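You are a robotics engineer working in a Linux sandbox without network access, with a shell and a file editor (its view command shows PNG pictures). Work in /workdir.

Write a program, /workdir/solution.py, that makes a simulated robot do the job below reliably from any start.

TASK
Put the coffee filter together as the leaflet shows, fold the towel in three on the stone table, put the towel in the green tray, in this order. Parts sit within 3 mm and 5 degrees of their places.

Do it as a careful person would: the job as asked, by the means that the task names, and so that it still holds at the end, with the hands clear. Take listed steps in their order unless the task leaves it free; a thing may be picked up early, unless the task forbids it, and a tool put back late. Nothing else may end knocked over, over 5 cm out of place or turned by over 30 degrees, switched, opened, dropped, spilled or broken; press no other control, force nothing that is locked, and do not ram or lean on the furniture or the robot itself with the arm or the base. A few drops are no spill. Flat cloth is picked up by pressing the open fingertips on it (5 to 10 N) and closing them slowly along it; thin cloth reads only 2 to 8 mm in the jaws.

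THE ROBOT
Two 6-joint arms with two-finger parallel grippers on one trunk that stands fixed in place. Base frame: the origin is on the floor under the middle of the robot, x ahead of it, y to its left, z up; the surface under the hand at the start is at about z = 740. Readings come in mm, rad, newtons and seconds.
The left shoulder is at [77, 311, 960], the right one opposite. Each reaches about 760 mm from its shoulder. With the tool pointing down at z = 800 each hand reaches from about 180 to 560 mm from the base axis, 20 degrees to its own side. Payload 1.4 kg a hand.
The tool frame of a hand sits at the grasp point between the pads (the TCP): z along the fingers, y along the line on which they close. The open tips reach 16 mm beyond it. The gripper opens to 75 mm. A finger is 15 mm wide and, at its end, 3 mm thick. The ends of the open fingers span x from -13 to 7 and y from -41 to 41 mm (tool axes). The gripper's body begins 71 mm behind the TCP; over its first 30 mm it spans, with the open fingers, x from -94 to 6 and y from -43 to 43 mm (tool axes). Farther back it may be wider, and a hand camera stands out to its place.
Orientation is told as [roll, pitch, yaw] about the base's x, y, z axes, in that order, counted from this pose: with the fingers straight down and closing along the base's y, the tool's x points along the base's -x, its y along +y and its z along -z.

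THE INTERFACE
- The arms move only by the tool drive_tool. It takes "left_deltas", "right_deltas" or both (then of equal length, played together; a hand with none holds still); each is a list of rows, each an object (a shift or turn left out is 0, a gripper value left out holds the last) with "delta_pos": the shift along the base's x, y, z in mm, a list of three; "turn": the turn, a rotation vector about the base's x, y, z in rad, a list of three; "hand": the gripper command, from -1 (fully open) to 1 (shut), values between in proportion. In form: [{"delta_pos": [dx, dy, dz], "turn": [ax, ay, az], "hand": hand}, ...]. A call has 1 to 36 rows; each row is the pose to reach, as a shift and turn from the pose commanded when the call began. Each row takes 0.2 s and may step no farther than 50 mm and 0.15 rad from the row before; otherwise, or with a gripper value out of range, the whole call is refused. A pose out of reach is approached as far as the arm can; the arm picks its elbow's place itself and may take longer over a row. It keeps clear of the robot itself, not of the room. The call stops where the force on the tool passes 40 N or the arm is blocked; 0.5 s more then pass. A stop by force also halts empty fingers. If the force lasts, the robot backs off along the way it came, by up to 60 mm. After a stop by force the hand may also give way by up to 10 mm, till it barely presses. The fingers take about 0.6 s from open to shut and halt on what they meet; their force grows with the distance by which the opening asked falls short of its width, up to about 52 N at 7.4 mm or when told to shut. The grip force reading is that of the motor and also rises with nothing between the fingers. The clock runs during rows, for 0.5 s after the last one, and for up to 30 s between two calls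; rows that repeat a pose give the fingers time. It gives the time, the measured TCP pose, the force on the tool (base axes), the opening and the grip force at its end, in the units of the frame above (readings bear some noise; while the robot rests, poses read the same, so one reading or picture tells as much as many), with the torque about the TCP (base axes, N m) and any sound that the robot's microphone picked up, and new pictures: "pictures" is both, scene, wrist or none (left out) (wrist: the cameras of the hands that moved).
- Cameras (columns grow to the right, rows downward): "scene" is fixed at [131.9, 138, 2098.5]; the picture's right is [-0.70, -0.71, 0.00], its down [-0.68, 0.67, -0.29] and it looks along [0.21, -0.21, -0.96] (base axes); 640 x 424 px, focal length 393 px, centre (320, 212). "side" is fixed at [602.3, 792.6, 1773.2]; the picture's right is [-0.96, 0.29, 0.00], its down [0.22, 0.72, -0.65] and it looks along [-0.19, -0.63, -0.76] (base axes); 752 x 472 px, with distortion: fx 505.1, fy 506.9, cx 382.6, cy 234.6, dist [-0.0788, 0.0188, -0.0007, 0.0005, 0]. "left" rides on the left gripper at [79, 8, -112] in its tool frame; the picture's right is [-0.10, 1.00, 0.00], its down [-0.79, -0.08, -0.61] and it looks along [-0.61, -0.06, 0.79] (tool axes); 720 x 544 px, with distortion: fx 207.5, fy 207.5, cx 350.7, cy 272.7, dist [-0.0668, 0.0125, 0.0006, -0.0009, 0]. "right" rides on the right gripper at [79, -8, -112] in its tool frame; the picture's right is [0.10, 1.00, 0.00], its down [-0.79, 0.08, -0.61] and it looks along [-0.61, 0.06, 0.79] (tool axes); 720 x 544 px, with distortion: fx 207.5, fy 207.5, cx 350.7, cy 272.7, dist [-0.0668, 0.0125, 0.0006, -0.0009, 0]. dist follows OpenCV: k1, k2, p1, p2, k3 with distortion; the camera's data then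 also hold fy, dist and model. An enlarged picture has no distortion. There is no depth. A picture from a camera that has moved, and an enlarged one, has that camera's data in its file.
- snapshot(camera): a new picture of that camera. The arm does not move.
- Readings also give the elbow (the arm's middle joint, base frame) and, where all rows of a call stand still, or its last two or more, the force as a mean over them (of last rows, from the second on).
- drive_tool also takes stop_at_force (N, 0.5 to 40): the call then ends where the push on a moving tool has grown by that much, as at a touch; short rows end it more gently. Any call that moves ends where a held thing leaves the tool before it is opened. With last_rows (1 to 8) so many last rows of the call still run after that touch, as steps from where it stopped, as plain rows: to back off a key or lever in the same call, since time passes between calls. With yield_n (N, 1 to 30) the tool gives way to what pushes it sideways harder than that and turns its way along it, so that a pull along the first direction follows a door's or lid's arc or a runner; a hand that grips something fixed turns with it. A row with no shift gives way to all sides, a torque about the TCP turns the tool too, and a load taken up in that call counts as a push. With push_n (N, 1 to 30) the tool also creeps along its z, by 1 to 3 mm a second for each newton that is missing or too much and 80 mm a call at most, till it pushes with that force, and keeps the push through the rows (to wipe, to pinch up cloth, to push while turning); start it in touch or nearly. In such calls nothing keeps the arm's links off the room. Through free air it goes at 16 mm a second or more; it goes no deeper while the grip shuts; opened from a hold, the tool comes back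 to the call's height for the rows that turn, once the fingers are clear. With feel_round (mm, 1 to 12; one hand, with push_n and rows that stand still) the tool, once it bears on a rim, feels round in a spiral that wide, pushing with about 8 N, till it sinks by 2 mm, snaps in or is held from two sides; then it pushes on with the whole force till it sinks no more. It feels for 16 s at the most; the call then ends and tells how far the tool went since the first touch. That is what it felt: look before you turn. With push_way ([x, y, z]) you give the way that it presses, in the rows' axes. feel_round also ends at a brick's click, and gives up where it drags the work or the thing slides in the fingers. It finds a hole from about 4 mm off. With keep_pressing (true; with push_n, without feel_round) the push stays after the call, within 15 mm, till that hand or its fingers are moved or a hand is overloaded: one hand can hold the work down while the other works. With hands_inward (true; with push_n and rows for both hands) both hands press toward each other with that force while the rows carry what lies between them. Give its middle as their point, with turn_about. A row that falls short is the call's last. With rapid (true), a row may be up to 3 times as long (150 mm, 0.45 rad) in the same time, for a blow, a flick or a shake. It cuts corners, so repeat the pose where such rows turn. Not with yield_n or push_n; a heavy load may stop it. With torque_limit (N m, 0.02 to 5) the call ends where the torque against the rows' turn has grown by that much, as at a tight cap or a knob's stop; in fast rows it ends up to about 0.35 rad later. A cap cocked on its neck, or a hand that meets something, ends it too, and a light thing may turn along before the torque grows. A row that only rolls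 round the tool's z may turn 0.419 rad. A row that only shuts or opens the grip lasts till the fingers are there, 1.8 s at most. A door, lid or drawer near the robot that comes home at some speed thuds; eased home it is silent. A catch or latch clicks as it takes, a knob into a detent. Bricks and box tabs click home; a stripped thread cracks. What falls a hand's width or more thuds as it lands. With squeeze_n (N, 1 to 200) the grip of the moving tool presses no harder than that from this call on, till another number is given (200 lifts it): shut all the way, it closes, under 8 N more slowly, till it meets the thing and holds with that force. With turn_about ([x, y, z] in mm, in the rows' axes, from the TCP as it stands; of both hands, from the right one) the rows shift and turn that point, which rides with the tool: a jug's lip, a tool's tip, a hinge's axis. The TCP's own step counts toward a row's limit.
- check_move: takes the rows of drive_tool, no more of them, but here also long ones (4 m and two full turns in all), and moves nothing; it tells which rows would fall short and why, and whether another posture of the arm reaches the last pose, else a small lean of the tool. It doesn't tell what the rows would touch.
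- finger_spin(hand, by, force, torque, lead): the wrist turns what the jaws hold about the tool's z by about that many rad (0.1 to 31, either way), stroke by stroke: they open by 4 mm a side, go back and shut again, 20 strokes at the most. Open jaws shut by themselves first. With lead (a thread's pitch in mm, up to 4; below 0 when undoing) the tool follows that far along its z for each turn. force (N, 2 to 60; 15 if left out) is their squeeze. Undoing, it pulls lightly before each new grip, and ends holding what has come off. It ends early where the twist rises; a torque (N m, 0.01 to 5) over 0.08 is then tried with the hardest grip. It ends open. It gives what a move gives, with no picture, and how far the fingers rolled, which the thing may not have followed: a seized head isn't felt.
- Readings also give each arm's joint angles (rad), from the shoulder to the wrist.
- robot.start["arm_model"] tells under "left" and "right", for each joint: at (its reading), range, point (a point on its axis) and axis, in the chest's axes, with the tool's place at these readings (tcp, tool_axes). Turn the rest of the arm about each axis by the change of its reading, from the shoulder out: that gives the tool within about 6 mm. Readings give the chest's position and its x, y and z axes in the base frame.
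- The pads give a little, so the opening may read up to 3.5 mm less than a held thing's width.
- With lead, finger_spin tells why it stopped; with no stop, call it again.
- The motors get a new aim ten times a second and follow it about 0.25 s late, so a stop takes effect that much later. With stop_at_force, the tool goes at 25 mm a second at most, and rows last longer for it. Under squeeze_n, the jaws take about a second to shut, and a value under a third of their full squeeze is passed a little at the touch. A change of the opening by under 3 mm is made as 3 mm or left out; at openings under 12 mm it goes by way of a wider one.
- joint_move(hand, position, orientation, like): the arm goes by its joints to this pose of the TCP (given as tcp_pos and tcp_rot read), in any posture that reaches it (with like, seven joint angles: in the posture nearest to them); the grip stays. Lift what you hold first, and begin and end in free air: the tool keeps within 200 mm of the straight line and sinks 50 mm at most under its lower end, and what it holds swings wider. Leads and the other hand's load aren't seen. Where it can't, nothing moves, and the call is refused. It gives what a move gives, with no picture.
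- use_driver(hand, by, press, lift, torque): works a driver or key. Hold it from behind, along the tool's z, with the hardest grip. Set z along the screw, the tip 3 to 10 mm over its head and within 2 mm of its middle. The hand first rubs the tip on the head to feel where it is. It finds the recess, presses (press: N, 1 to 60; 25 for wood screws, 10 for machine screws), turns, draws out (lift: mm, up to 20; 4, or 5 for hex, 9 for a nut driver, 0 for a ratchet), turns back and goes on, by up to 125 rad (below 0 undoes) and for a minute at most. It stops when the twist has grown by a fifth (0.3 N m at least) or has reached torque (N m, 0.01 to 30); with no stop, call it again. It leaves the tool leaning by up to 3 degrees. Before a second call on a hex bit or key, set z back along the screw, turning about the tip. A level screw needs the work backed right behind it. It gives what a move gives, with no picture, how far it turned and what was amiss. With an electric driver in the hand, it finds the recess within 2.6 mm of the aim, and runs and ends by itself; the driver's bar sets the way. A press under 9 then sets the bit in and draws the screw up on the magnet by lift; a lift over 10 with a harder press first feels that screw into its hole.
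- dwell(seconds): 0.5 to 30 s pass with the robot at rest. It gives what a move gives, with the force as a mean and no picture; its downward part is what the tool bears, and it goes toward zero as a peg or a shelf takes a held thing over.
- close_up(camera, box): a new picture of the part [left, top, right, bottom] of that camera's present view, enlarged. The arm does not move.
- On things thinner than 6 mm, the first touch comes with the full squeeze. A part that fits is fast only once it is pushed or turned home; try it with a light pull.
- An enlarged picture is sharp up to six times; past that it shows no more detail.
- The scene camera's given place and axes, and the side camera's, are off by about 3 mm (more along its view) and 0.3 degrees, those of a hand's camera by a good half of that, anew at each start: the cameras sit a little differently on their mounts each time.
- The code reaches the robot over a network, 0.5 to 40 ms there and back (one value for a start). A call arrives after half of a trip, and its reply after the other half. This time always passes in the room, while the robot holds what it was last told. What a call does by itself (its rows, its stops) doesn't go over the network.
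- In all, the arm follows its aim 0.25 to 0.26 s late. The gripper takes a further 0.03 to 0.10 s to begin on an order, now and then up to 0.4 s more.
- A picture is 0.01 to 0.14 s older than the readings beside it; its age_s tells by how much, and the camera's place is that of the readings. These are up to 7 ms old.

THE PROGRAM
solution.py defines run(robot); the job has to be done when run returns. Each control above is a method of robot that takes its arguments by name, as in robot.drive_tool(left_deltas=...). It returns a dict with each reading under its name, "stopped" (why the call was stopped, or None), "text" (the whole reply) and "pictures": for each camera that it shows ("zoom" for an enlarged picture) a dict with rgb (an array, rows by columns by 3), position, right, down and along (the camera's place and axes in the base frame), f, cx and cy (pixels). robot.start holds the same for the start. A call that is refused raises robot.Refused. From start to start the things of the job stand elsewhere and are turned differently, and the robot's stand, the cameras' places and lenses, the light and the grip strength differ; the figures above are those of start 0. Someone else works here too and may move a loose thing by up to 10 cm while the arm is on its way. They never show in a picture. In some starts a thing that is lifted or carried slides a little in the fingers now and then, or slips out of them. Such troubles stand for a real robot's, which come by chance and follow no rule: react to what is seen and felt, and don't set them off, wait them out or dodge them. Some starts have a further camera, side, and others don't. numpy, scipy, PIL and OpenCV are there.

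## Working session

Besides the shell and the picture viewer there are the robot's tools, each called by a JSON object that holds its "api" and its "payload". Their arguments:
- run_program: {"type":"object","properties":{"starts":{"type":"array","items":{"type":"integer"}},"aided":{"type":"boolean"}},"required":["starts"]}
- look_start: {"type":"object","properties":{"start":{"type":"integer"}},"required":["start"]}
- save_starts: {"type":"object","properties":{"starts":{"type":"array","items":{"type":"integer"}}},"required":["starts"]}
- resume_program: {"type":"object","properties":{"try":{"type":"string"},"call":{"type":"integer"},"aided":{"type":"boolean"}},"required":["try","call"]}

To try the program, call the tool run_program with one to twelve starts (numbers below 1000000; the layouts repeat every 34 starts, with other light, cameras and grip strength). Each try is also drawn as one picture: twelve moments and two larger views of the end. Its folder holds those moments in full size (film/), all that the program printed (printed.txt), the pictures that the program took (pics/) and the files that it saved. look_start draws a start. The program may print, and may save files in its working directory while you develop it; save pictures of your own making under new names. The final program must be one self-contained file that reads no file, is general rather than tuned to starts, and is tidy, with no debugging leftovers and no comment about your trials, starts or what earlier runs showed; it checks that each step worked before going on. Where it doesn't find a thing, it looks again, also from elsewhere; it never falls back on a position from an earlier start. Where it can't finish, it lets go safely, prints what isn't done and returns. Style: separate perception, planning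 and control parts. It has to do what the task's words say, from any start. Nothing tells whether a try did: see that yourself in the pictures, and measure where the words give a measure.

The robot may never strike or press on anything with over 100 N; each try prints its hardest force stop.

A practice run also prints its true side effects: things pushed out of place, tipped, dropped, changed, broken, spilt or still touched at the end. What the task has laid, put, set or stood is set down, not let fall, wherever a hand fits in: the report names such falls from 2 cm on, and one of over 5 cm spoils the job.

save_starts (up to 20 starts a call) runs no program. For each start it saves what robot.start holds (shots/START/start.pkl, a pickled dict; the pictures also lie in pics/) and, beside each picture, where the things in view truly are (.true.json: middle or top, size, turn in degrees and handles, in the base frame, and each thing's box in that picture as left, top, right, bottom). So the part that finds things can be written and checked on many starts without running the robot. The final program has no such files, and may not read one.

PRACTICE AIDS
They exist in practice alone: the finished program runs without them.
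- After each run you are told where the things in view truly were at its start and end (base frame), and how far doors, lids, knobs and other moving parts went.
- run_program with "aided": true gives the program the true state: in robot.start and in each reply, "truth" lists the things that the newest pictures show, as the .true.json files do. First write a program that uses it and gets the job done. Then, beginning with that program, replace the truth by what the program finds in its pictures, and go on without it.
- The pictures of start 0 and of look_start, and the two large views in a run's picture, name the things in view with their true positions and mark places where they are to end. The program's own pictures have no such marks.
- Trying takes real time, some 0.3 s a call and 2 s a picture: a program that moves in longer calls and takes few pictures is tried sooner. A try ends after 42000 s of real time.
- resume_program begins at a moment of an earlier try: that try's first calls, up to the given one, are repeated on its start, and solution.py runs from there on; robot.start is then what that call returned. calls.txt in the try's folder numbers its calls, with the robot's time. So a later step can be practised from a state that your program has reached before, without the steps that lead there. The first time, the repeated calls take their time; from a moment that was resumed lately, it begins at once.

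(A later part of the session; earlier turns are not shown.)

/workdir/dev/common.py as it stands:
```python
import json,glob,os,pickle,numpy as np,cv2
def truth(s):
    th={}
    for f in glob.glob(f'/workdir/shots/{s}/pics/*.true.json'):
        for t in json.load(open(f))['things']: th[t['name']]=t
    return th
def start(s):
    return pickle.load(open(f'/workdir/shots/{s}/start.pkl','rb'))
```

View /workdir/dev/m.png

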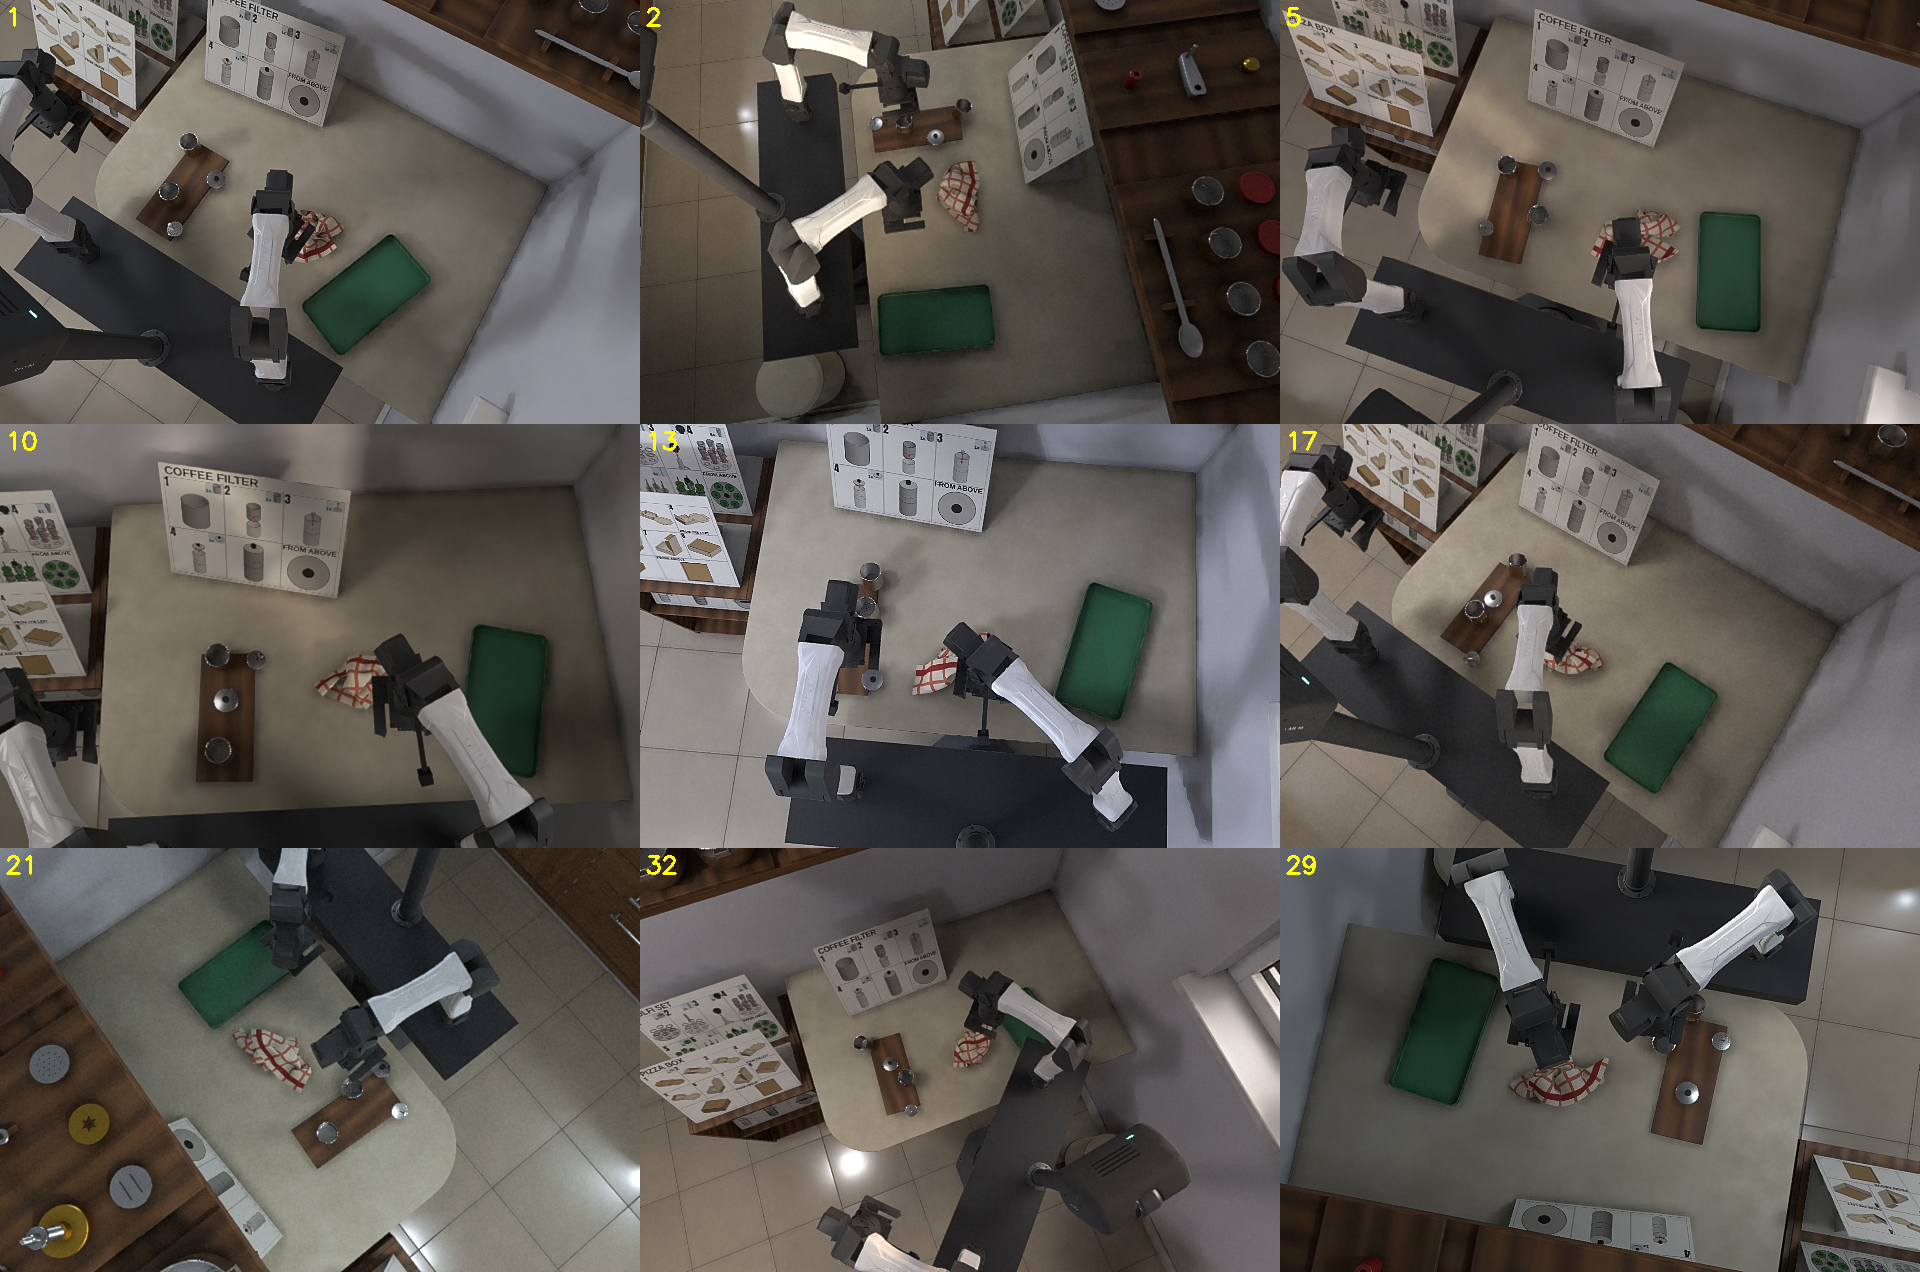

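```bash
cd /workdir/dev; python3 - <<'E'
from common import *
for s in range(9,34):
    th=truth(s); d=start(s)
    def f(n):
        t=th.get(n)
        if not t: return '   none   '
        c=t.get('centre',t.get('top'))
        return '%4d,%4d'%(c[0],c[1])+('/%2d'%t['tilt'] if 'tilt' in t else '')
    print(s,'cup',f('plain filter cup'),'ch',f('pierced filter chamber'),'pl',f('filter plunger'),'lid',f('filter lid'),'tw',f('towel'),'tray',f('towel tray')[:9],th.get('towel tray',{}).get('yaw'),'tab',f('stone table'),th['stone table']['yaw'], 'cam',np.round(d['pictures']['scene']['position']).astype(int), int('side' in d['pictures']), [n for n in th if n not in truth(0)])
for s in range(0,34,3):
    d=start(s); print(s,d['left_tcp_pos'],d['left_tcp_rot'],d['right_tcp_pos'],d['right_tcp_rot'],d['chest position'],[(k,p['f'],p['rgb'].shape[:2],'dist' in p) for k,p in d['pictures'].items()])
E
cat > /workdir/solution.py <<'E'
import numpy as np, cv2
def run(robot):
    r=robot.close_up(camera='scene',box=[150,150,360,310])
    print(r['text'])
    print({k:v for k,v in r['pictures']['zoom'].items() if k!='rgb'}, r['pictures']['zoom']['rgb'].shape)
    r=robot.close_up(camera='scene',box=[150,30,360,180])
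    r=robot.close_up(camera='scene',box=[180,210,280,310])
    r=robot.close_up(camera='scene',box=[310,210,410,310])
    print([a for a in dir(robot) if not a.startswith('_')])
E
```

```text
9 cup  554, 298/ 0 ch  398, 247/ 0 pl  271, 202/15 lid  291, 314/16 tw  346, -33 tray  453,-388 -81.0 tab  595, -50 -90.0 cam [ 770  202 2120] 1 []
10 cup  511, 220/ 0 ch  294, 216/ 0 pl  509, 129/19 lid  414, 207/ 0 tw  448,-122 tray  386,-439 -104.0 tab  545,-100 -90.0 cam [ 172   -3 2102] 1 []
11 cup  534, 152/ 0 ch  382, 264/ 0 pl  221, 244/15 lid  521, 233/ 0 tw  434,-112 tray  370,-419 -86.0 tab  545,-100 -90.0 cam [  33 -187 2090] 1 []
12 cup  502, 264/ 0 ch  341, 327/ 0 pl  239, 368/ 0 lid  492, 373/15 tw  447, -10 tray  337,-246 -89.0 tab  545,   0 -90.0 cam [ 133  378 2058] 1 []
13 cup  590, 328/13 ch  496, 327/ 0 pl  287, 407/ 0 lid  318, 296/16 tw  381,  87 tray  450,-303 -104.0 tab  595,  50 -90.0 cam [ 176   56 2119] 1 []
14 cup  322, -41/ 0 ch  556,-161/ 0 pl  375,  34/ 0 lid  451,-129/ 0 tw  319,-360 tray   35,-461 -134.0 tab  350,-421 -135.0 cam [-114 -139 2073] 1 []
15 cup  548, 228/ 0 ch  373, 297/ 0 pl  290, 302/ 0 lid  472, 285/ 0 tw  516, -39 tray  411,-299 -96.0 tab  595, -50 -90.0 cam [ 146  -24 2108] 1 []
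16 cup  589, 187/16 ch  586, 276/20 pl  294, 280/16 lid  326, 134/19 tw  423,-103 tray  406,-389 -98.0 tab  595,-100 -90.0 cam [ 603  126 2138] 1 []
17 cup  533, 164/16 ch  339, 163/ 0 pl  216,  98/19 lid  409, 165/ 0 tw  385,-124 tray  376,-465 -90.0 tab  545,-150 -90.0 cam [ 116 -427 2090] 1 []
18 cup  522, 301/ 0 ch  450, 219/14 pl  273, 354/ 0 lid  354, 268/ 0 tw  335,  17 tray  370,-239 -105.0 tab  545,   0 -90.0 cam [ 144   67 2107] 1 []
19 cup  247, 187/13 ch  344, 296/ 0 pl  257, 329/ 0 lid  422, 345/14 tw  381, -62 tray  380,-394 -85.0 tab  545, -50 -90.0 cam [ 441 -226 2149] 1 []
20 cup  465, 303/ 0 ch  340, 330/17 pl  297, 217/ 0 lid  392, 197/ 0 tw  502, -46 tray  427,-311 -94.0 tab  595, -50 -90.0 cam [ 554  238 2127] 1 []
21 cup  505, 348/ 0 ch  379, 295/ 0 pl  305, 430/19 lid  268, 295/15 tw  484,  71 tray  420,-183 -88.0 tab  595,  50 -90.0 cam [ 571  399 2108] 1 []
22 cup  549, 227/ 0 ch  441, 234/ 0 pl  300, 336/17 lid  278, 183/15 tw  459, -85 tray  420,-320 -72.0 tab  595, -50 -90.0 cam [ 124 -198 2087] 1 []
23 cup  554, 230/12 ch  332, 367/ 0 pl  265, 301/ 0 lid  435, 310/ 0 tw  421, -11 tray  361,-253 -102.0 tab  545,   0 -90.0 cam [ 421  306 2116] 1 []
24 cup  516, 312/ 0 ch  267, 263/ 0 pl  360, 230/17 lid  406, 311/ 0 tw  425, -60 tray  377,-311 -83.0 tab  545, -50 -90.0 cam [ 432  144 2110] 1 []
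25 cup  517, 305/ 0 ch  271, 292/17 pl  323, 214/ 0 lid  416, 193/ 0 tw  495, -51 tray  403,-402 -77.0 tab  595, -50 -90.0 cam [ 438  429 2053] 1 []
26 cup  471, 193/13 ch  300, 181/21 pl  266, 315/16 lid  468, 271/ 0 tw  447,  -4 tray  384,-338 -92.0 tab  595, -50 -90.0 cam [ 408 -325 2134] 1 []
27 cup  561, 306/ 0 ch  379, 333/16 pl  323, 207/ 0 lid  463, 280/ 0 tw  450, -65 tray  430,-336 -86.0 tab  595, -50 -90.0 cam [ 135   63 2084] 1 []
28 cup  530, 286/13 ch  372, 346/ 0 pl  279, 380/ 0 lid  486, 413/ 0 tw  454,  22 tray  416,-289 -85.0 tab  595,  50 -90.0 cam [ 210   84 2131] 1 []
29 cup  311, 141/13 ch  217, 187/19 pl  274, 278/ 0 lid  417, 215/ 0 tw  447, -99 tray  374,-399 -98.0 tab  545,-100 -90.0 cam [ 506   16 2148] 1 []
30 cup  575, 377/15 ch  389, 321/ 0 pl  413, 241/17 lid  458, 313/ 0 tw  494,  33 tray  423,-274 -87.0 tab  595,   0 -90.0 cam [ 560 -151 2119] 1 []
31 cup  572, 208/13 ch  388, 262/ 0 pl  293, 330/15 lid  553, 317/ 0 tw  422, -11 tray  404,-340 -94.0 tab  595, -50 -90.0 cam [ 448 -182 2154] 1 []
32 cup  718,-186/15 ch  506,-131/ 0 pl  444, -28/15 lid  596,-161/ 0 tw  334,-346 tray  141,-505 -123.0 tab  456,-456 -135.0 cam [ 212   56 2105] 1 []
33 cup  516, 396/ 0 ch  322, 430/ 0 pl  269, 327/ 0 lid  410, 385/ 0 tw  388,   2 tray  363,-196 -90.0 tab  545,  50 -90.0 cam [ 165  282 2092] 1 []
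0 [263.5, 455.8, 1028.7] [0.009, 0.0, 0.01] [311.3, -120.5, 982.5] [0.012, -0.003, 0.009] [0.0, 0.0, 960.1] [('scene', 393.4, (424, 640), False), ('right', 207.5, (544, 720), True), ('left', 207.5, (544, 720), True), ('side', 505.1, (472, 752), True)]
3 [305.5, 139.7, 981.5] [0.0, -0.009, -0.009] [318.7, -100.9, 982.1] [0.012, -0.003, 0.01] [0.2, -0.1, 960.0] [('scene', 426.0, (424, 640), False), ('right', 207.5, (544, 720), True), ('left', 207.5, (544, 720), True), ('side', 503.7, (472, 752), True)]
6 [317.7, 233.9, 1015.3] [-0.011, -0.005, -0.008] [273.7, -2.9, 982.5] [0.01, -0.002, 0.01] [0.0, -0.0, 960.1] [('scene', 556.7, (424, 640), False), ('right', 207.5, (544, 720), True), ('left', 207.5, (544, 720), True), ('side', 594.6, (472, 752), True)]
9 [281.1, 182.9, 1021.1] [-0.002, -0.009, -0.007] [270.2, -38.5, 982.6] [0.012, 0.0, 0.007] [0.0, -0.0, 960.0] [('scene', 582.5, (424, 640), False), ('right', 207.5, (544, 720), True), ('left', 207.5, (544, 720), True), ('side', 530.6, (472, 752), True)]
12 [224.7, 497.5, 1005.1] [0.007, 0.003, 0.009] [265.8, -71.7, 981.8] [0.0, -0.01, 0.011] [-0.1, 0.1, 960.0] [('scene', 359.2, (424, 640), False), ('right', 207.5, (544, 720), True), ('left', 207.5, (544, 720), True), ('side', 574.6, (472, 752), True)]
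15 [246.2, 479.4, 1017.1] [0.007, 0.0, 0.009] [318.1, -105.9, 981.9] [0.002, -0.007, 0.011] [-0.2, 0.0, 959.9] [('scene', 524.2, (424, 640), False), ('right', 207.5, (544, 720), True), ('left', 207.5, (544, 720), True), ('side', 462.6, (472, 752), True)]
18 [330.2, 356.3, 981.9] [0.011, -0.005, -0.009] [273.1, 11.2, 982.5] [0.011, 0.0, 0.01] [0.0, -0.1, 959.9] [('scene', 483.0, (424, 640), False), ('right', 207.5, (544, 720), True), ('left', 207.5, (544, 720), True), ('side', 594.6, (472, 752), True)]
21 [315.4, 239.6, 981.5] [-0.003, -0.007, -0.009] [269.2, -43.7, 982.3] [0.013, 0.0, 0.009] [0.0, 0.0, 960.1] [('scene', 485.8, (424, 640), False), ('right', 207.5, (544, 720), True), ('left', 207.5, (544, 720), True), ('side', 518.0, (472, 752), True)]
24 [302.5, 142.0, 1023.4] [-0.01, -0.004, -0.009] [315.0, -114.7, 982.0] [0.002, -0.007, 0.012] [-0.1, -0.0, 959.9] [('scene', 582.5, (424, 640), False), ('right', 207.5, (544, 720), True), ('left', 207.5, (544, 720), True), ('side', 446.1, (472, 752), True)]
27 [243.7, 480.8, 1017.5] [0.009, 0.004, 0.01] [315.0, -115.4, 981.9] [0.0, -0.009, 0.01] [-0.1, -0.1, 960.1] [('scene', 452.9, (424, 640), False), ('right', 207.5, (544, 720), True), ('left', 207.5, (544, 720), True), ('side', 468.8, (472, 752), True)]
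30 [312.6, 242.3, 981.8] [-0.007, -0.007, -0.007] [266.3, -68.4, 981.9] [0.0, -0.011, 0.008] [0.0, -0.1, 959.9] [('scene', 465.2, (424, 640), False), ('right', 207.5, (544, 720), True), ('left', 207.5, (544, 720), True), ('side', 594.6, (472, 752), True)]
33 [201.0, 518.3, 980.9] [0.011, 0.004, 0.009] [273.5, -5.2, 982.6] [0.011, -0.002, 0.011] [0.0, -0.1, 960.1] [('scene', 452.1, (424, 640), False), ('right', 207.5, (544, 720), True), ('left', 207.5, (544, 720), True), ('side', 558.7, (472, 752), True)]
```

{"api": "run_program", "payload": {"starts": [10], "aided": true}}

```text
start 10: the program ran to its end; ended at 0 s after 4 calls; force stops 0; side effects: none; picture: runs/003_start10/film.png
truly, at the start (base frame, mm): plain filter cup middle [511.0, 220.0, 777.0], turned -24.0 degrees; pierced filter chamber middle [294.0, 216.0, 782.0], turned -155.0 degrees; filter plunger middle [509.0, 129.0, 771.0], turned 77.0 degrees; filter lid middle [414.0, 207.0, 761.0], turned 88.0 degrees; towel middle [448.0, -122.0, 766.0], its own corners [[490.0, -137.0, 741.0], [479.0, -233.0, 741.0], [466.0, -190.0, 757.0], [443.0, 1.0, 741.0]], 18% lying open; stone table top [545.0, -100.0, 740.0], turned -90.0 degrees; towel tray top [386.0, -439.0, 744.0], turned -104.0 degrees; coffee filter board middle [379.0, 208.0, 744.0], turned -92.0 degrees; green tray middle [386.0, -439.0, 751.0], turned -104.0 degrees
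truly, at the end (base frame, mm): plain filter cup middle [511.0, 220.0, 777.0], turned -24.0 degrees; pierced filter chamber middle [294.0, 216.0, 782.0], turned -155.0 degrees; filter plunger middle [509.0, 129.0, 771.0], turned 77.0 degrees; filter lid middle [414.0, 207.0, 761.0], turned 88.0 degrees; towel middle [448.0, -122.0, 766.0], its own corners [[490.0, -137.0, 741.0], [479.0, -233.0, 741.0], [466.0, -190.0, 757.0], [443.0, 1.0, 741.0]], 18% lying open; stone table top [545.0, -100.0, 740.0], turned -90.0 degrees; towel tray top [386.0, -439.0, 744.0], turned -104.0 degrees; coffee filter board middle [379.0, 208.0, 744.0], turned -92.0 degrees; green tray middle [386.0, -439.0, 751.0], turned -104.0 degrees
2.65 times; it has an f, cx and cy of its own
{'position': array([ 172. ,   -3.2, 2102.1]), 'right': array([-0.0473, -0.9989,  0.    ]), 'down': array([-0.9605,  0.0455, -0.2747]), 'along': array([ 0.2744, -0.013 , -0.9615]), 'f': 1543.5, 'cx': 492.2, 'cy': 164.3, 'age_s': 0.125} (424, 640, 3)
['Refused', 'start']
```

```bash
cd /workdir; ls runs/003_start10 runs/003_start10/pics; cat runs/003_start10/calls.txt; cd runs/003_start10/pics; python3 -c "
import cv2,glob,numpy as np
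fs=sorted(glob.glob('*zoom*.png')); print(fs)
ims=[cv2.imread(f) for f in fs]; print([i.shape for i in ims])
ims=[cv2.resize(i,(int(i.shape[1]*500/i.shape[0]),500)) for i in ims]
cv2.imwrite('/workdir/dev/m.png',np.vstack([np.pad(np.hstack(ims[:2]),((0,0),(0,0),(0,0))),cv2.resize(np.hstack(ims[2:]),(np.hstack(ims[:2]).shape[1],500))]))
"
```

```text
runs/003_start10:
calls.txt
film
film.png
pics
printed.txt
solution.py

runs/003_start10/pics:
000_left.json
000_left.png
000_right.json
000_right.png
000_scene.json
000_scene.png
000_side.json
000_side.png
001_zoom.json
001_zoom.png
002_zoom.json
002_zoom.png
003_zoom.json
003_zoom.png
004_zoom.json
004_zoom.png
1 0.1 s close_up
2 0.1 s close_up
3 0.1 s close_up
4 0.2 s close_up
['001_zoom.png', '002_zoom.png', '003_zoom.png', '004_zoom.png']
[(424, 640, 3), (424, 640, 3), (424, 640, 3), (424, 640, 3)]
```

View /workdir/dev/m.png

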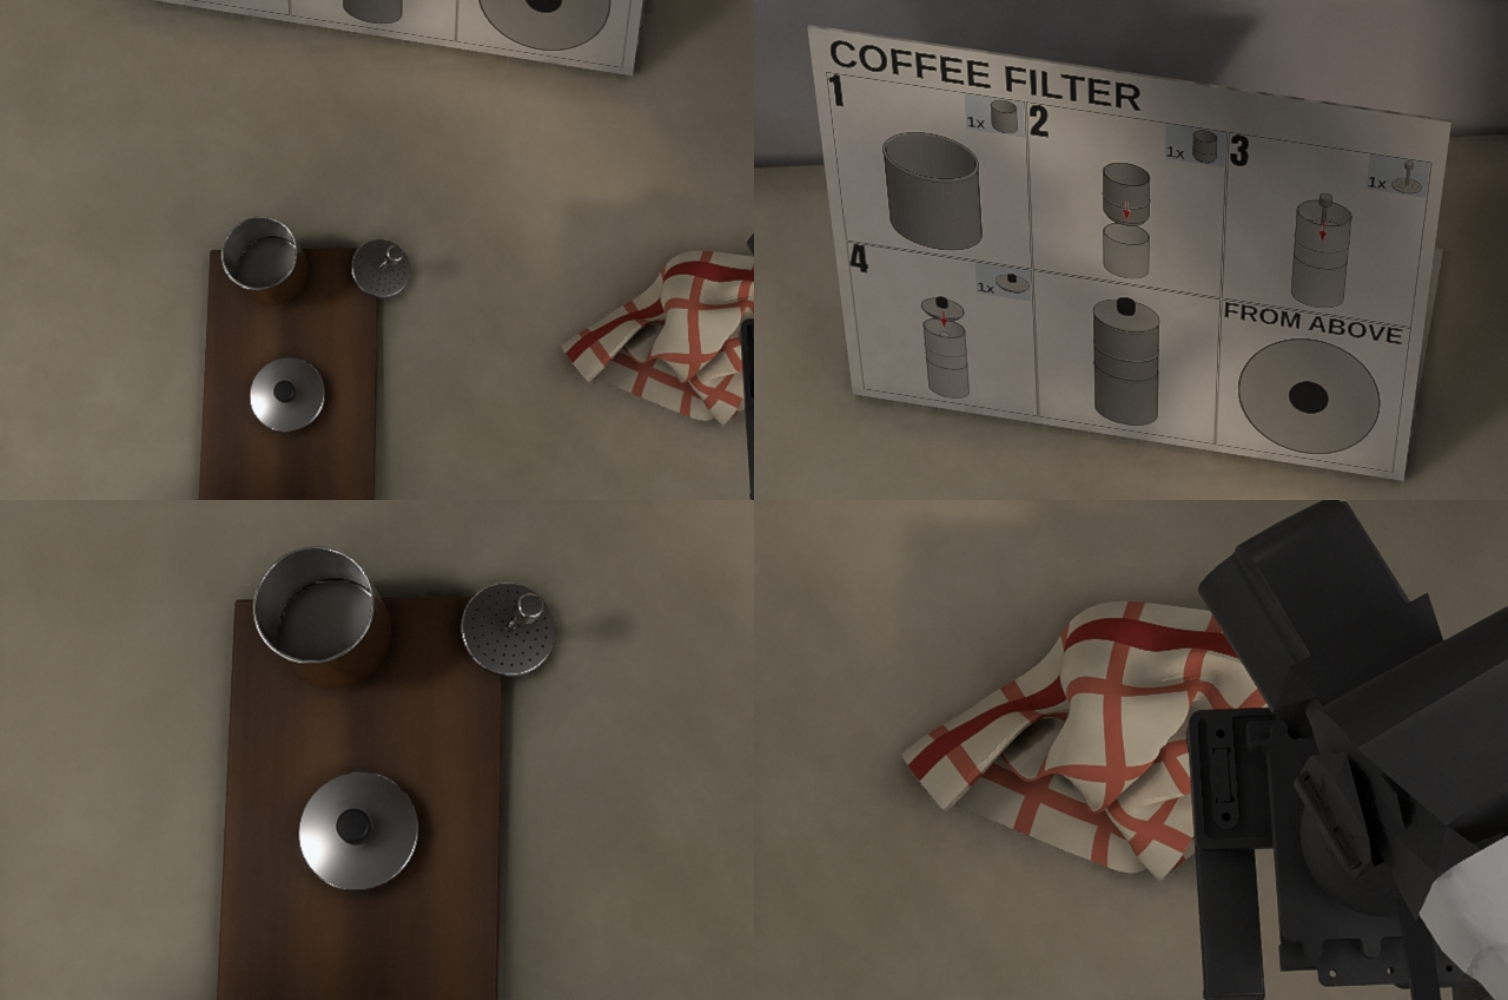

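```bash
cd /workdir
cat > dev/lib0.py <<'E'
import time
import numpy as np, cv2
from scipy.spatial.transform import Rotation as Rot
DOWN=np.diag([-1.,1.,-1.])
def rpy(r,p,y): return Rot.from_euler('xyz',[r,p,y]).as_matrix()@DOWN
def rv(v): return Rot.from_rotvec(v).as_matrix()
def lg(R): return Rot.from_matrix(R).as_rotvec()
class B:
    def __init__(s,robot):
        s.r=robot; s.last=robot.start; s.t0=time.time(); s.log=[]
    def pose(s,h): return np.array(s.last[h+'_tcp_pos'],float), rpy(*s.last[h+'_tcp_rot'])
    def keep(s,r,tag=''):
        if 'left_tcp_pos' in r: s.last=r
        return r
    def show(s,h,tag=''):
        r=s.last
        print('%s t=%.1f real=%.0f'%(tag,r['time_s'],time.time()-s.t0),h,r[h+'_tcp_pos'],r[h+'_tcp_rot'],'F',r[h+'_contact_force'],'op',r[h+'_opening'],r[h+'_gripper_force'],'stop',r['stopped'])
    def rows(s,h,p,R,n,hand=None,hold=0):
        p0,R0=s.pose(h)
        d=np.zeros(3) if p is None else np.array(p,float)-p0
        w=np.zeros(3) if R is None else lg(R@R0.T)
        out=[]
        for i in list(range(1,n+1))+[n]*hold:
            row={'delta_pos':(d*i/n).tolist(),'turn':(w*i/n).tolist()}
            if hand is not None: row['hand']=hand
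            out.append(row)
        return out
    def nrows(s,h,p,R,step):
        p0,R0=s.pose(h)
        d=0 if p is None else np.linalg.norm(np.array(p)-p0)
        w=0 if R is None else np.linalg.norm(lg(R@R0.T))
        return int(max(1,np.ceil(d/step),np.ceil(w/0.14)))
    def go(s,h,p=None,R=None,hand=None,step=40,hold=0,**kw):
        n=min(36-hold,s.nrows(h,p,R,step))
        r=s.keep(s.r.drive_tool(**{h+'_deltas':s.rows(h,p,R,n,hand,hold)},**kw)); s.show(h,'go'); return r
    def go2(s,pl,Rl,pr,Rr,hl=None,hr=None,step=40,hold=0,**kw):
        n=min(36-hold,max(s.nrows('left',pl,Rl,step),s.nrows('right',pr,Rr,step)))
        r=s.keep(s.r.drive_tool(left_deltas=s.rows('left',pl,Rl,n,hl,hold),right_deltas=s.rows('right',pr,Rr,n,hr,hold),**kw)); s.show('left','go2'); s.show('right','go2'); return r
def cam_axes(c): return np.array([c['right'],c['down'],c['along']],float)
def proj(c,P):
    q=(np.atleast_2d(P)-c['position'])@cam_axes(c).T
    x,y=q[:,0]/q[:,2],q[:,1]/q[:,2]
    if c.get('dist') is not None:
        k1,k2,p1,p2,k3=c['dist']; r2=x*x+y*y; k=1+k1*r2+k2*r2**2+k3*r2**3
        x,y=x*k+2*p1*x*y+p2*(r2+2*x*x),y*k+p1*(r2+2*y*y)+2*p2*x*y
    return np.c_[c['f']*x+c['cx'],c.get('fy',c['f'])*y+c['cy']]
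def zoom(b,name,P,rad):
    c=b.r.start['pictures'][name] if name in('scene','side') else b.r.snapshot(camera=name)['pictures'][name]
    u=proj(c,P)[0]; h,w=c['rgb'].shape[:2]
    ry=rad*c['f']/np.linalg.norm(np.array(P)-c['position']); rx=ry*w/h
    box=[max(0,u[0]-rx),max(0,u[1]-ry),min(w,u[0]+rx),min(h,u[1]+ry)]
    return b.r.close_up(camera=name,box=[int(v) for v in box])['pictures']['zoom']
E
cat > dev/mk.sh <<'E'
#!/bin/bash
# usage: mk.sh parts... -> solution.py
cd /workdir/dev; cat "$@" > /workdir/solution.py
E
chmod +x dev/mk.sh
cat > dev/e1.py <<'E'
def run(robot):
    import os
    print(os.getcwd(), os.path.exists('/workdir/dev/lib0.py'), os.cpu_count())
    b=B(robot)
    T={t['name']:t for t in robot.start['truth']}
    tw=T['towel']; print(tw)
    c=np.array(tw['own_corners'][3]); m=np.array(tw['centre'])
    d=(m-c)[:2]; d/=np.linalg.norm(d)
    g=np.r_[c[:2]+d*20,0]
    b.go('right',g+[0,0,850],rpy(0,0,0),hand=-0.2,pictures='both')
    zoom(b,'side',g+[0,0,850],120)
    r=b.go('right',g+[0,0,780],rpy(0,0,0))
    r=b.go('right',g+[0,0,740],rpy(0,0,0),stop_at_force=6,pictures='wrist')
    print(r['text'])
    r=b.keep(robot.drive_tool(right_deltas=[{'hand':h} for h in np.linspace(-0.2,1,10)]+[{'hand':1}]*2,push_n=6,pictures='wrist')); b.show('right')
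    print(r['text'])
    b.go('right',g+[0,0,900],rpy(0,0,0),pictures='both')
    b.go('right',[400,-100,1100],rpy(0,-0.5,0),pictures='both')
    b.go('right',[400,-100,1200],rpy(0,-1.0,0),pictures='both')
    zoom(b,'side',[400,-100,1000],300)
E
dev/mk.sh lib0.py e1.py
```

```text
(no output)
```

{"api": "run_program", "payload": {"starts": [10], "aided": true}}

```text
start 10: the program ran to its end; ended at 18 s after 9 calls; force stops 0; side effects: checked towel is still touched; picture: runs/004_start10/film.png
truly, at the start (base frame, mm): plain filter cup middle [511.0, 220.0, 777.0], turned -24.0 degrees; pierced filter chamber middle [294.0, 216.0, 782.0], turned -155.0 degrees; filter plunger middle [509.0, 129.0, 771.0], turned 77.0 degrees; filter lid middle [414.0, 207.0, 761.0], turned 88.0 degrees; towel middle [448.0, -122.0, 766.0], its own corners [[490.0, -137.0, 741.0], [479.0, -233.0, 741.0], [466.0, -190.0, 757.0], [443.0, 1.0, 741.0]], 18% lying open; stone table top [545.0, -100.0, 740.0], turned -90.0 degrees; towel tray top [386.0, -439.0, 744.0], turned -104.0 degrees; coffee filter board middle [379.0, 208.0, 744.0], turned -92.0 degrees; green tray middle [386.0, -439.0, 751.0], turned -104.0 degrees
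truly, at the end (base frame, mm): plain filter cup middle [511.0, 220.0, 777.0], turned -24.0 degrees; pierced filter chamber middle [294.0, 216.0, 782.0], turned -155.0 degrees; filter plunger middle [509.0, 129.0, 771.0], turned 77.0 degrees; filter lid middle [414.0, 207.0, 761.0], turned 88.0 degrees; towel middle [429.0, -108.0, 1028.0], its own corners [[407.0, -73.0, 900.0], [425.0, -102.0, 814.0], [508.0, -121.0, 986.0], [424.0, -92.0, 1194.0]], 11% lying open; stone table top [545.0, -100.0, 740.0], turned -90.0 degrees; towel tray top [386.0, -439.0, 744.0], turned -104.0 degrees; coffee filter board middle [379.0, 208.0, 744.0], turned -92.0 degrees
t=4.5 real=13 right [437.6, -22.7, 766.2] [-0.019, 0.024, -0.002] F [6.3, 4.1, -1.9] op 45.0 0.1 stop stopped in row 2 (right hand): the force on the tool changed by as much as was asked; the commanded pose now lies on the row's line, as far along as the tool got
time_s: 4.5
left_tcp_pos: [267.6, 451.6, 1015.9]
left_tcp_rot: [0.009, 0.0, 0.011]
left_contact_force: [-1.3, -0.3, 0.1]
left_wrist_torque: [-0.05, 0.02, 0.04]
left_opening: 74.9
left_gripper_force: 0.0
left_joint angles: [-0.539, 0.087, 0.0, 1.592, 1.459, 1.578, -0.531]
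left_elbow: [96.9, 321.9, 1223.0]
right_tcp_pos: [437.6, -22.7, 766.2]
right_tcp_rot: [-0.019, 0.024, -0.002]
right_contact_force: [6.3, 4.1, -1.9]
right_wrist_torque: [0.02, 0.03, 0.05]
right_opening: 45.0
right_gripper_force: 0.1
right_joint angles: [0.583, 1.192, 0.0, 0.827, 1.152, 1.573, 0.585]
right_elbow: [282.0, -154.0, 1057.0]
right joints allow a turn about the tool's z of: [1.396, -2.793]
chest position: [0.1, -0.0, 959.9]
chest axes: [[1.0, 0.0, 0.0], [0.0, 1.0, 0.0], [0.0, 0.0, 1.0]]
stopped in row 2 (right hand): the force on the tool changed by as much as was asked; the commanded pose now lies on the row's line, as far along as the tool got
 t=13.4 real=48 right [436.3, -24.5, 759.1] [-0.021, 0.023, -0.006] F [-2.2, -2.4, 7.3] op 3.6 15.8 stop None
time_s: 13.4
left_tcp_pos: [267.6, 451.6, 1015.9]
left_tcp_rot: [0.009, 0.0, 0.011]
left_contact_force: [0.5, 1.1, -0.7]
left_mean force: [-0.05, 0.03, -0.03]
left_wrist_torque: [-0.01, 0.01, 0.0]
left_opening: 74.9
left_gripper_force: 0.0
left_joint angles: [-0.539, 0.087, 0.0, 1.592, 1.459, 1.578, -0.531]
left_elbow: [96.9, 321.9, 1223.0]
right_tcp_pos: [436.3, -24.5, 759.1]
right_tcp_rot: [-0.021, 0.023, -0.006]
right_contact_force: [-2.2, -2.4, 7.3]
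right_mean force: [-0.83, -0.8, 6.89]
right_wrist_torque: [-0.05, -0.08, 0.02]
right_opening: 3.6
right_gripper_force: 15.8
right_joint angles: [0.581, 1.187, 0.0, 0.869, 1.117, 1.576, 0.586]
right_elbow: [280.9, -155.1, 1059.1]
right joints allow a turn about the tool's z of: [1.396, -2.793]
chest position: [-0.0, -0.0, 959.9]
chest axes: [[1.0, 0.0, 0.0001], [0.0, 1.0, 0.0], [-0.0001, 0.0, 1.0]]
go t=14.8 real=55 right [448.3, -16.7, 880.1] [0.019, -0.033, -0.005] F [3.8, 1.6, 0.0] op 3.6 15.8 stop None
go t=16.7 real=65 right [401.6, -96.4, 1098.4] [0.016, -0.487, -0.017] F [2.5, 1.8, 2.8] op 3.6 15.7 stop None
go t=18.1 real=71 right [392.5, -103.2, 1194.9] [-0.03, -0.963, 0.026] F [1.6, 1.1, 3.3] op 3.6 16.5 stop None
```

```bash
cd /workdir/runs; ls; ls $(ls -d * | tail -1)/pics
```

```text
003_start10
004_start10
000_left.json
000_left.png
000_right.json
000_right.png
000_scene.json
000_scene.png
000_side.json
000_side.png
001_right.json
001_right.png
001_scene.json
001_scene.png
002_zoom.json
002_zoom.png
004_right.json
004_right.png
005_right.json
005_right.png
007_right.json
007_right.png
007_scene.json
007_scene.png
008_right.json
008_right.png
008_scene.json
008_scene.png
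009_right.json
009_right.png
009_scene.json
009_scene.png
010_zoom.json
010_zoom.png
```

```bash
cd /workdir; cat > dev/mont.py <<'E'
#!/usr/bin/env python3
# mont.py cols width files...  -> /workdir/dev/m.png
import sys,cv2,numpy as np,os
cols=int(sys.argv[1]); W=int(sys.argv[2]); ims=[]
for f in sys.argv[3:]:
    im=cv2.imread(f)
    if im is None: print('missing',f); continue
    im=cv2.resize(im,(W,int(im.shape[0]*W/im.shape[1])),interpolation=cv2.INTER_AREA)
    lab=os.path.basename(f)[:-4]
    if 'runs/' in os.path.abspath(f): lab=os.path.abspath(f).split('runs/')[1].split('/')[0].split('_start')[1]+':'+lab
    cv2.putText(im,lab,(4,14),0,0.45,(0,255,255),1)
    ims.append(im)
rows=[]
for i in range(0,len(ims),cols):
    r=ims[i:i+cols]; H=max(a.shape[0] for a in r)
    r=[np.pad(a,((0,H-a.shape[0]),(0,0),(0,0))) for a in r]
    r=np.hstack(r); rows.append(np.pad(r,((0,0),(0,W*cols-r.shape[1]),(0,0))))
cv2.imwrite('/workdir/dev/m.png',np.vstack(rows))
E
chmod +x dev/mont.py; head -5 runs/004_start10/printed.txt | cut -c1-400; cd runs/004_start10/pics; /workdir/dev/mont.py 3 600 001_right.png 002_zoom.png 005_right.png 007_right.png 009_right.png 010_zoom.png
```

```text
/workdir/runs/004_start10 True 2
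{'name': 'towel', 'centre': [448.0, -122.0, 766.0], 'corners': [[374.0, -116.0, 759.0], [479.0, -233.0, 741.0], [511.0, -227.0, 745.0], [443.0, 1.0, 741.0]], 'top_z': 806.0, 'own_corners': [[490.0, -137.0, 741.0], [479.0, -233.0, 741.0], [466.0, -190.0, 757.0], [443.0, 1.0, 741.0]], 'lies_open': 0.18}
go t=2.0 real=4 right [448.6, -15.1, 852.2] [0.025, -0.024, 0.012] F [-2.1, -2.3, 0.6] op 45.0 0.0 stop None
go t=3.0 real=6 right [435.3, -25.3, 782.0] [-0.026, 0.042, -0.001] F [-0.1, 0.7, 0.8] op 45.0 0.0 stop None
go t=4.5 real=13 right [437.6, -22.7, 766.2] [-0.019, 0.024, -0.002] F [6.3, 4.1, -1.9] op 45.0 0.1 stop stopped in row 2 (right hand): the force on the tool changed by as much as was asked; the commanded pose now lies on the row's line, as far along as the tool got
```

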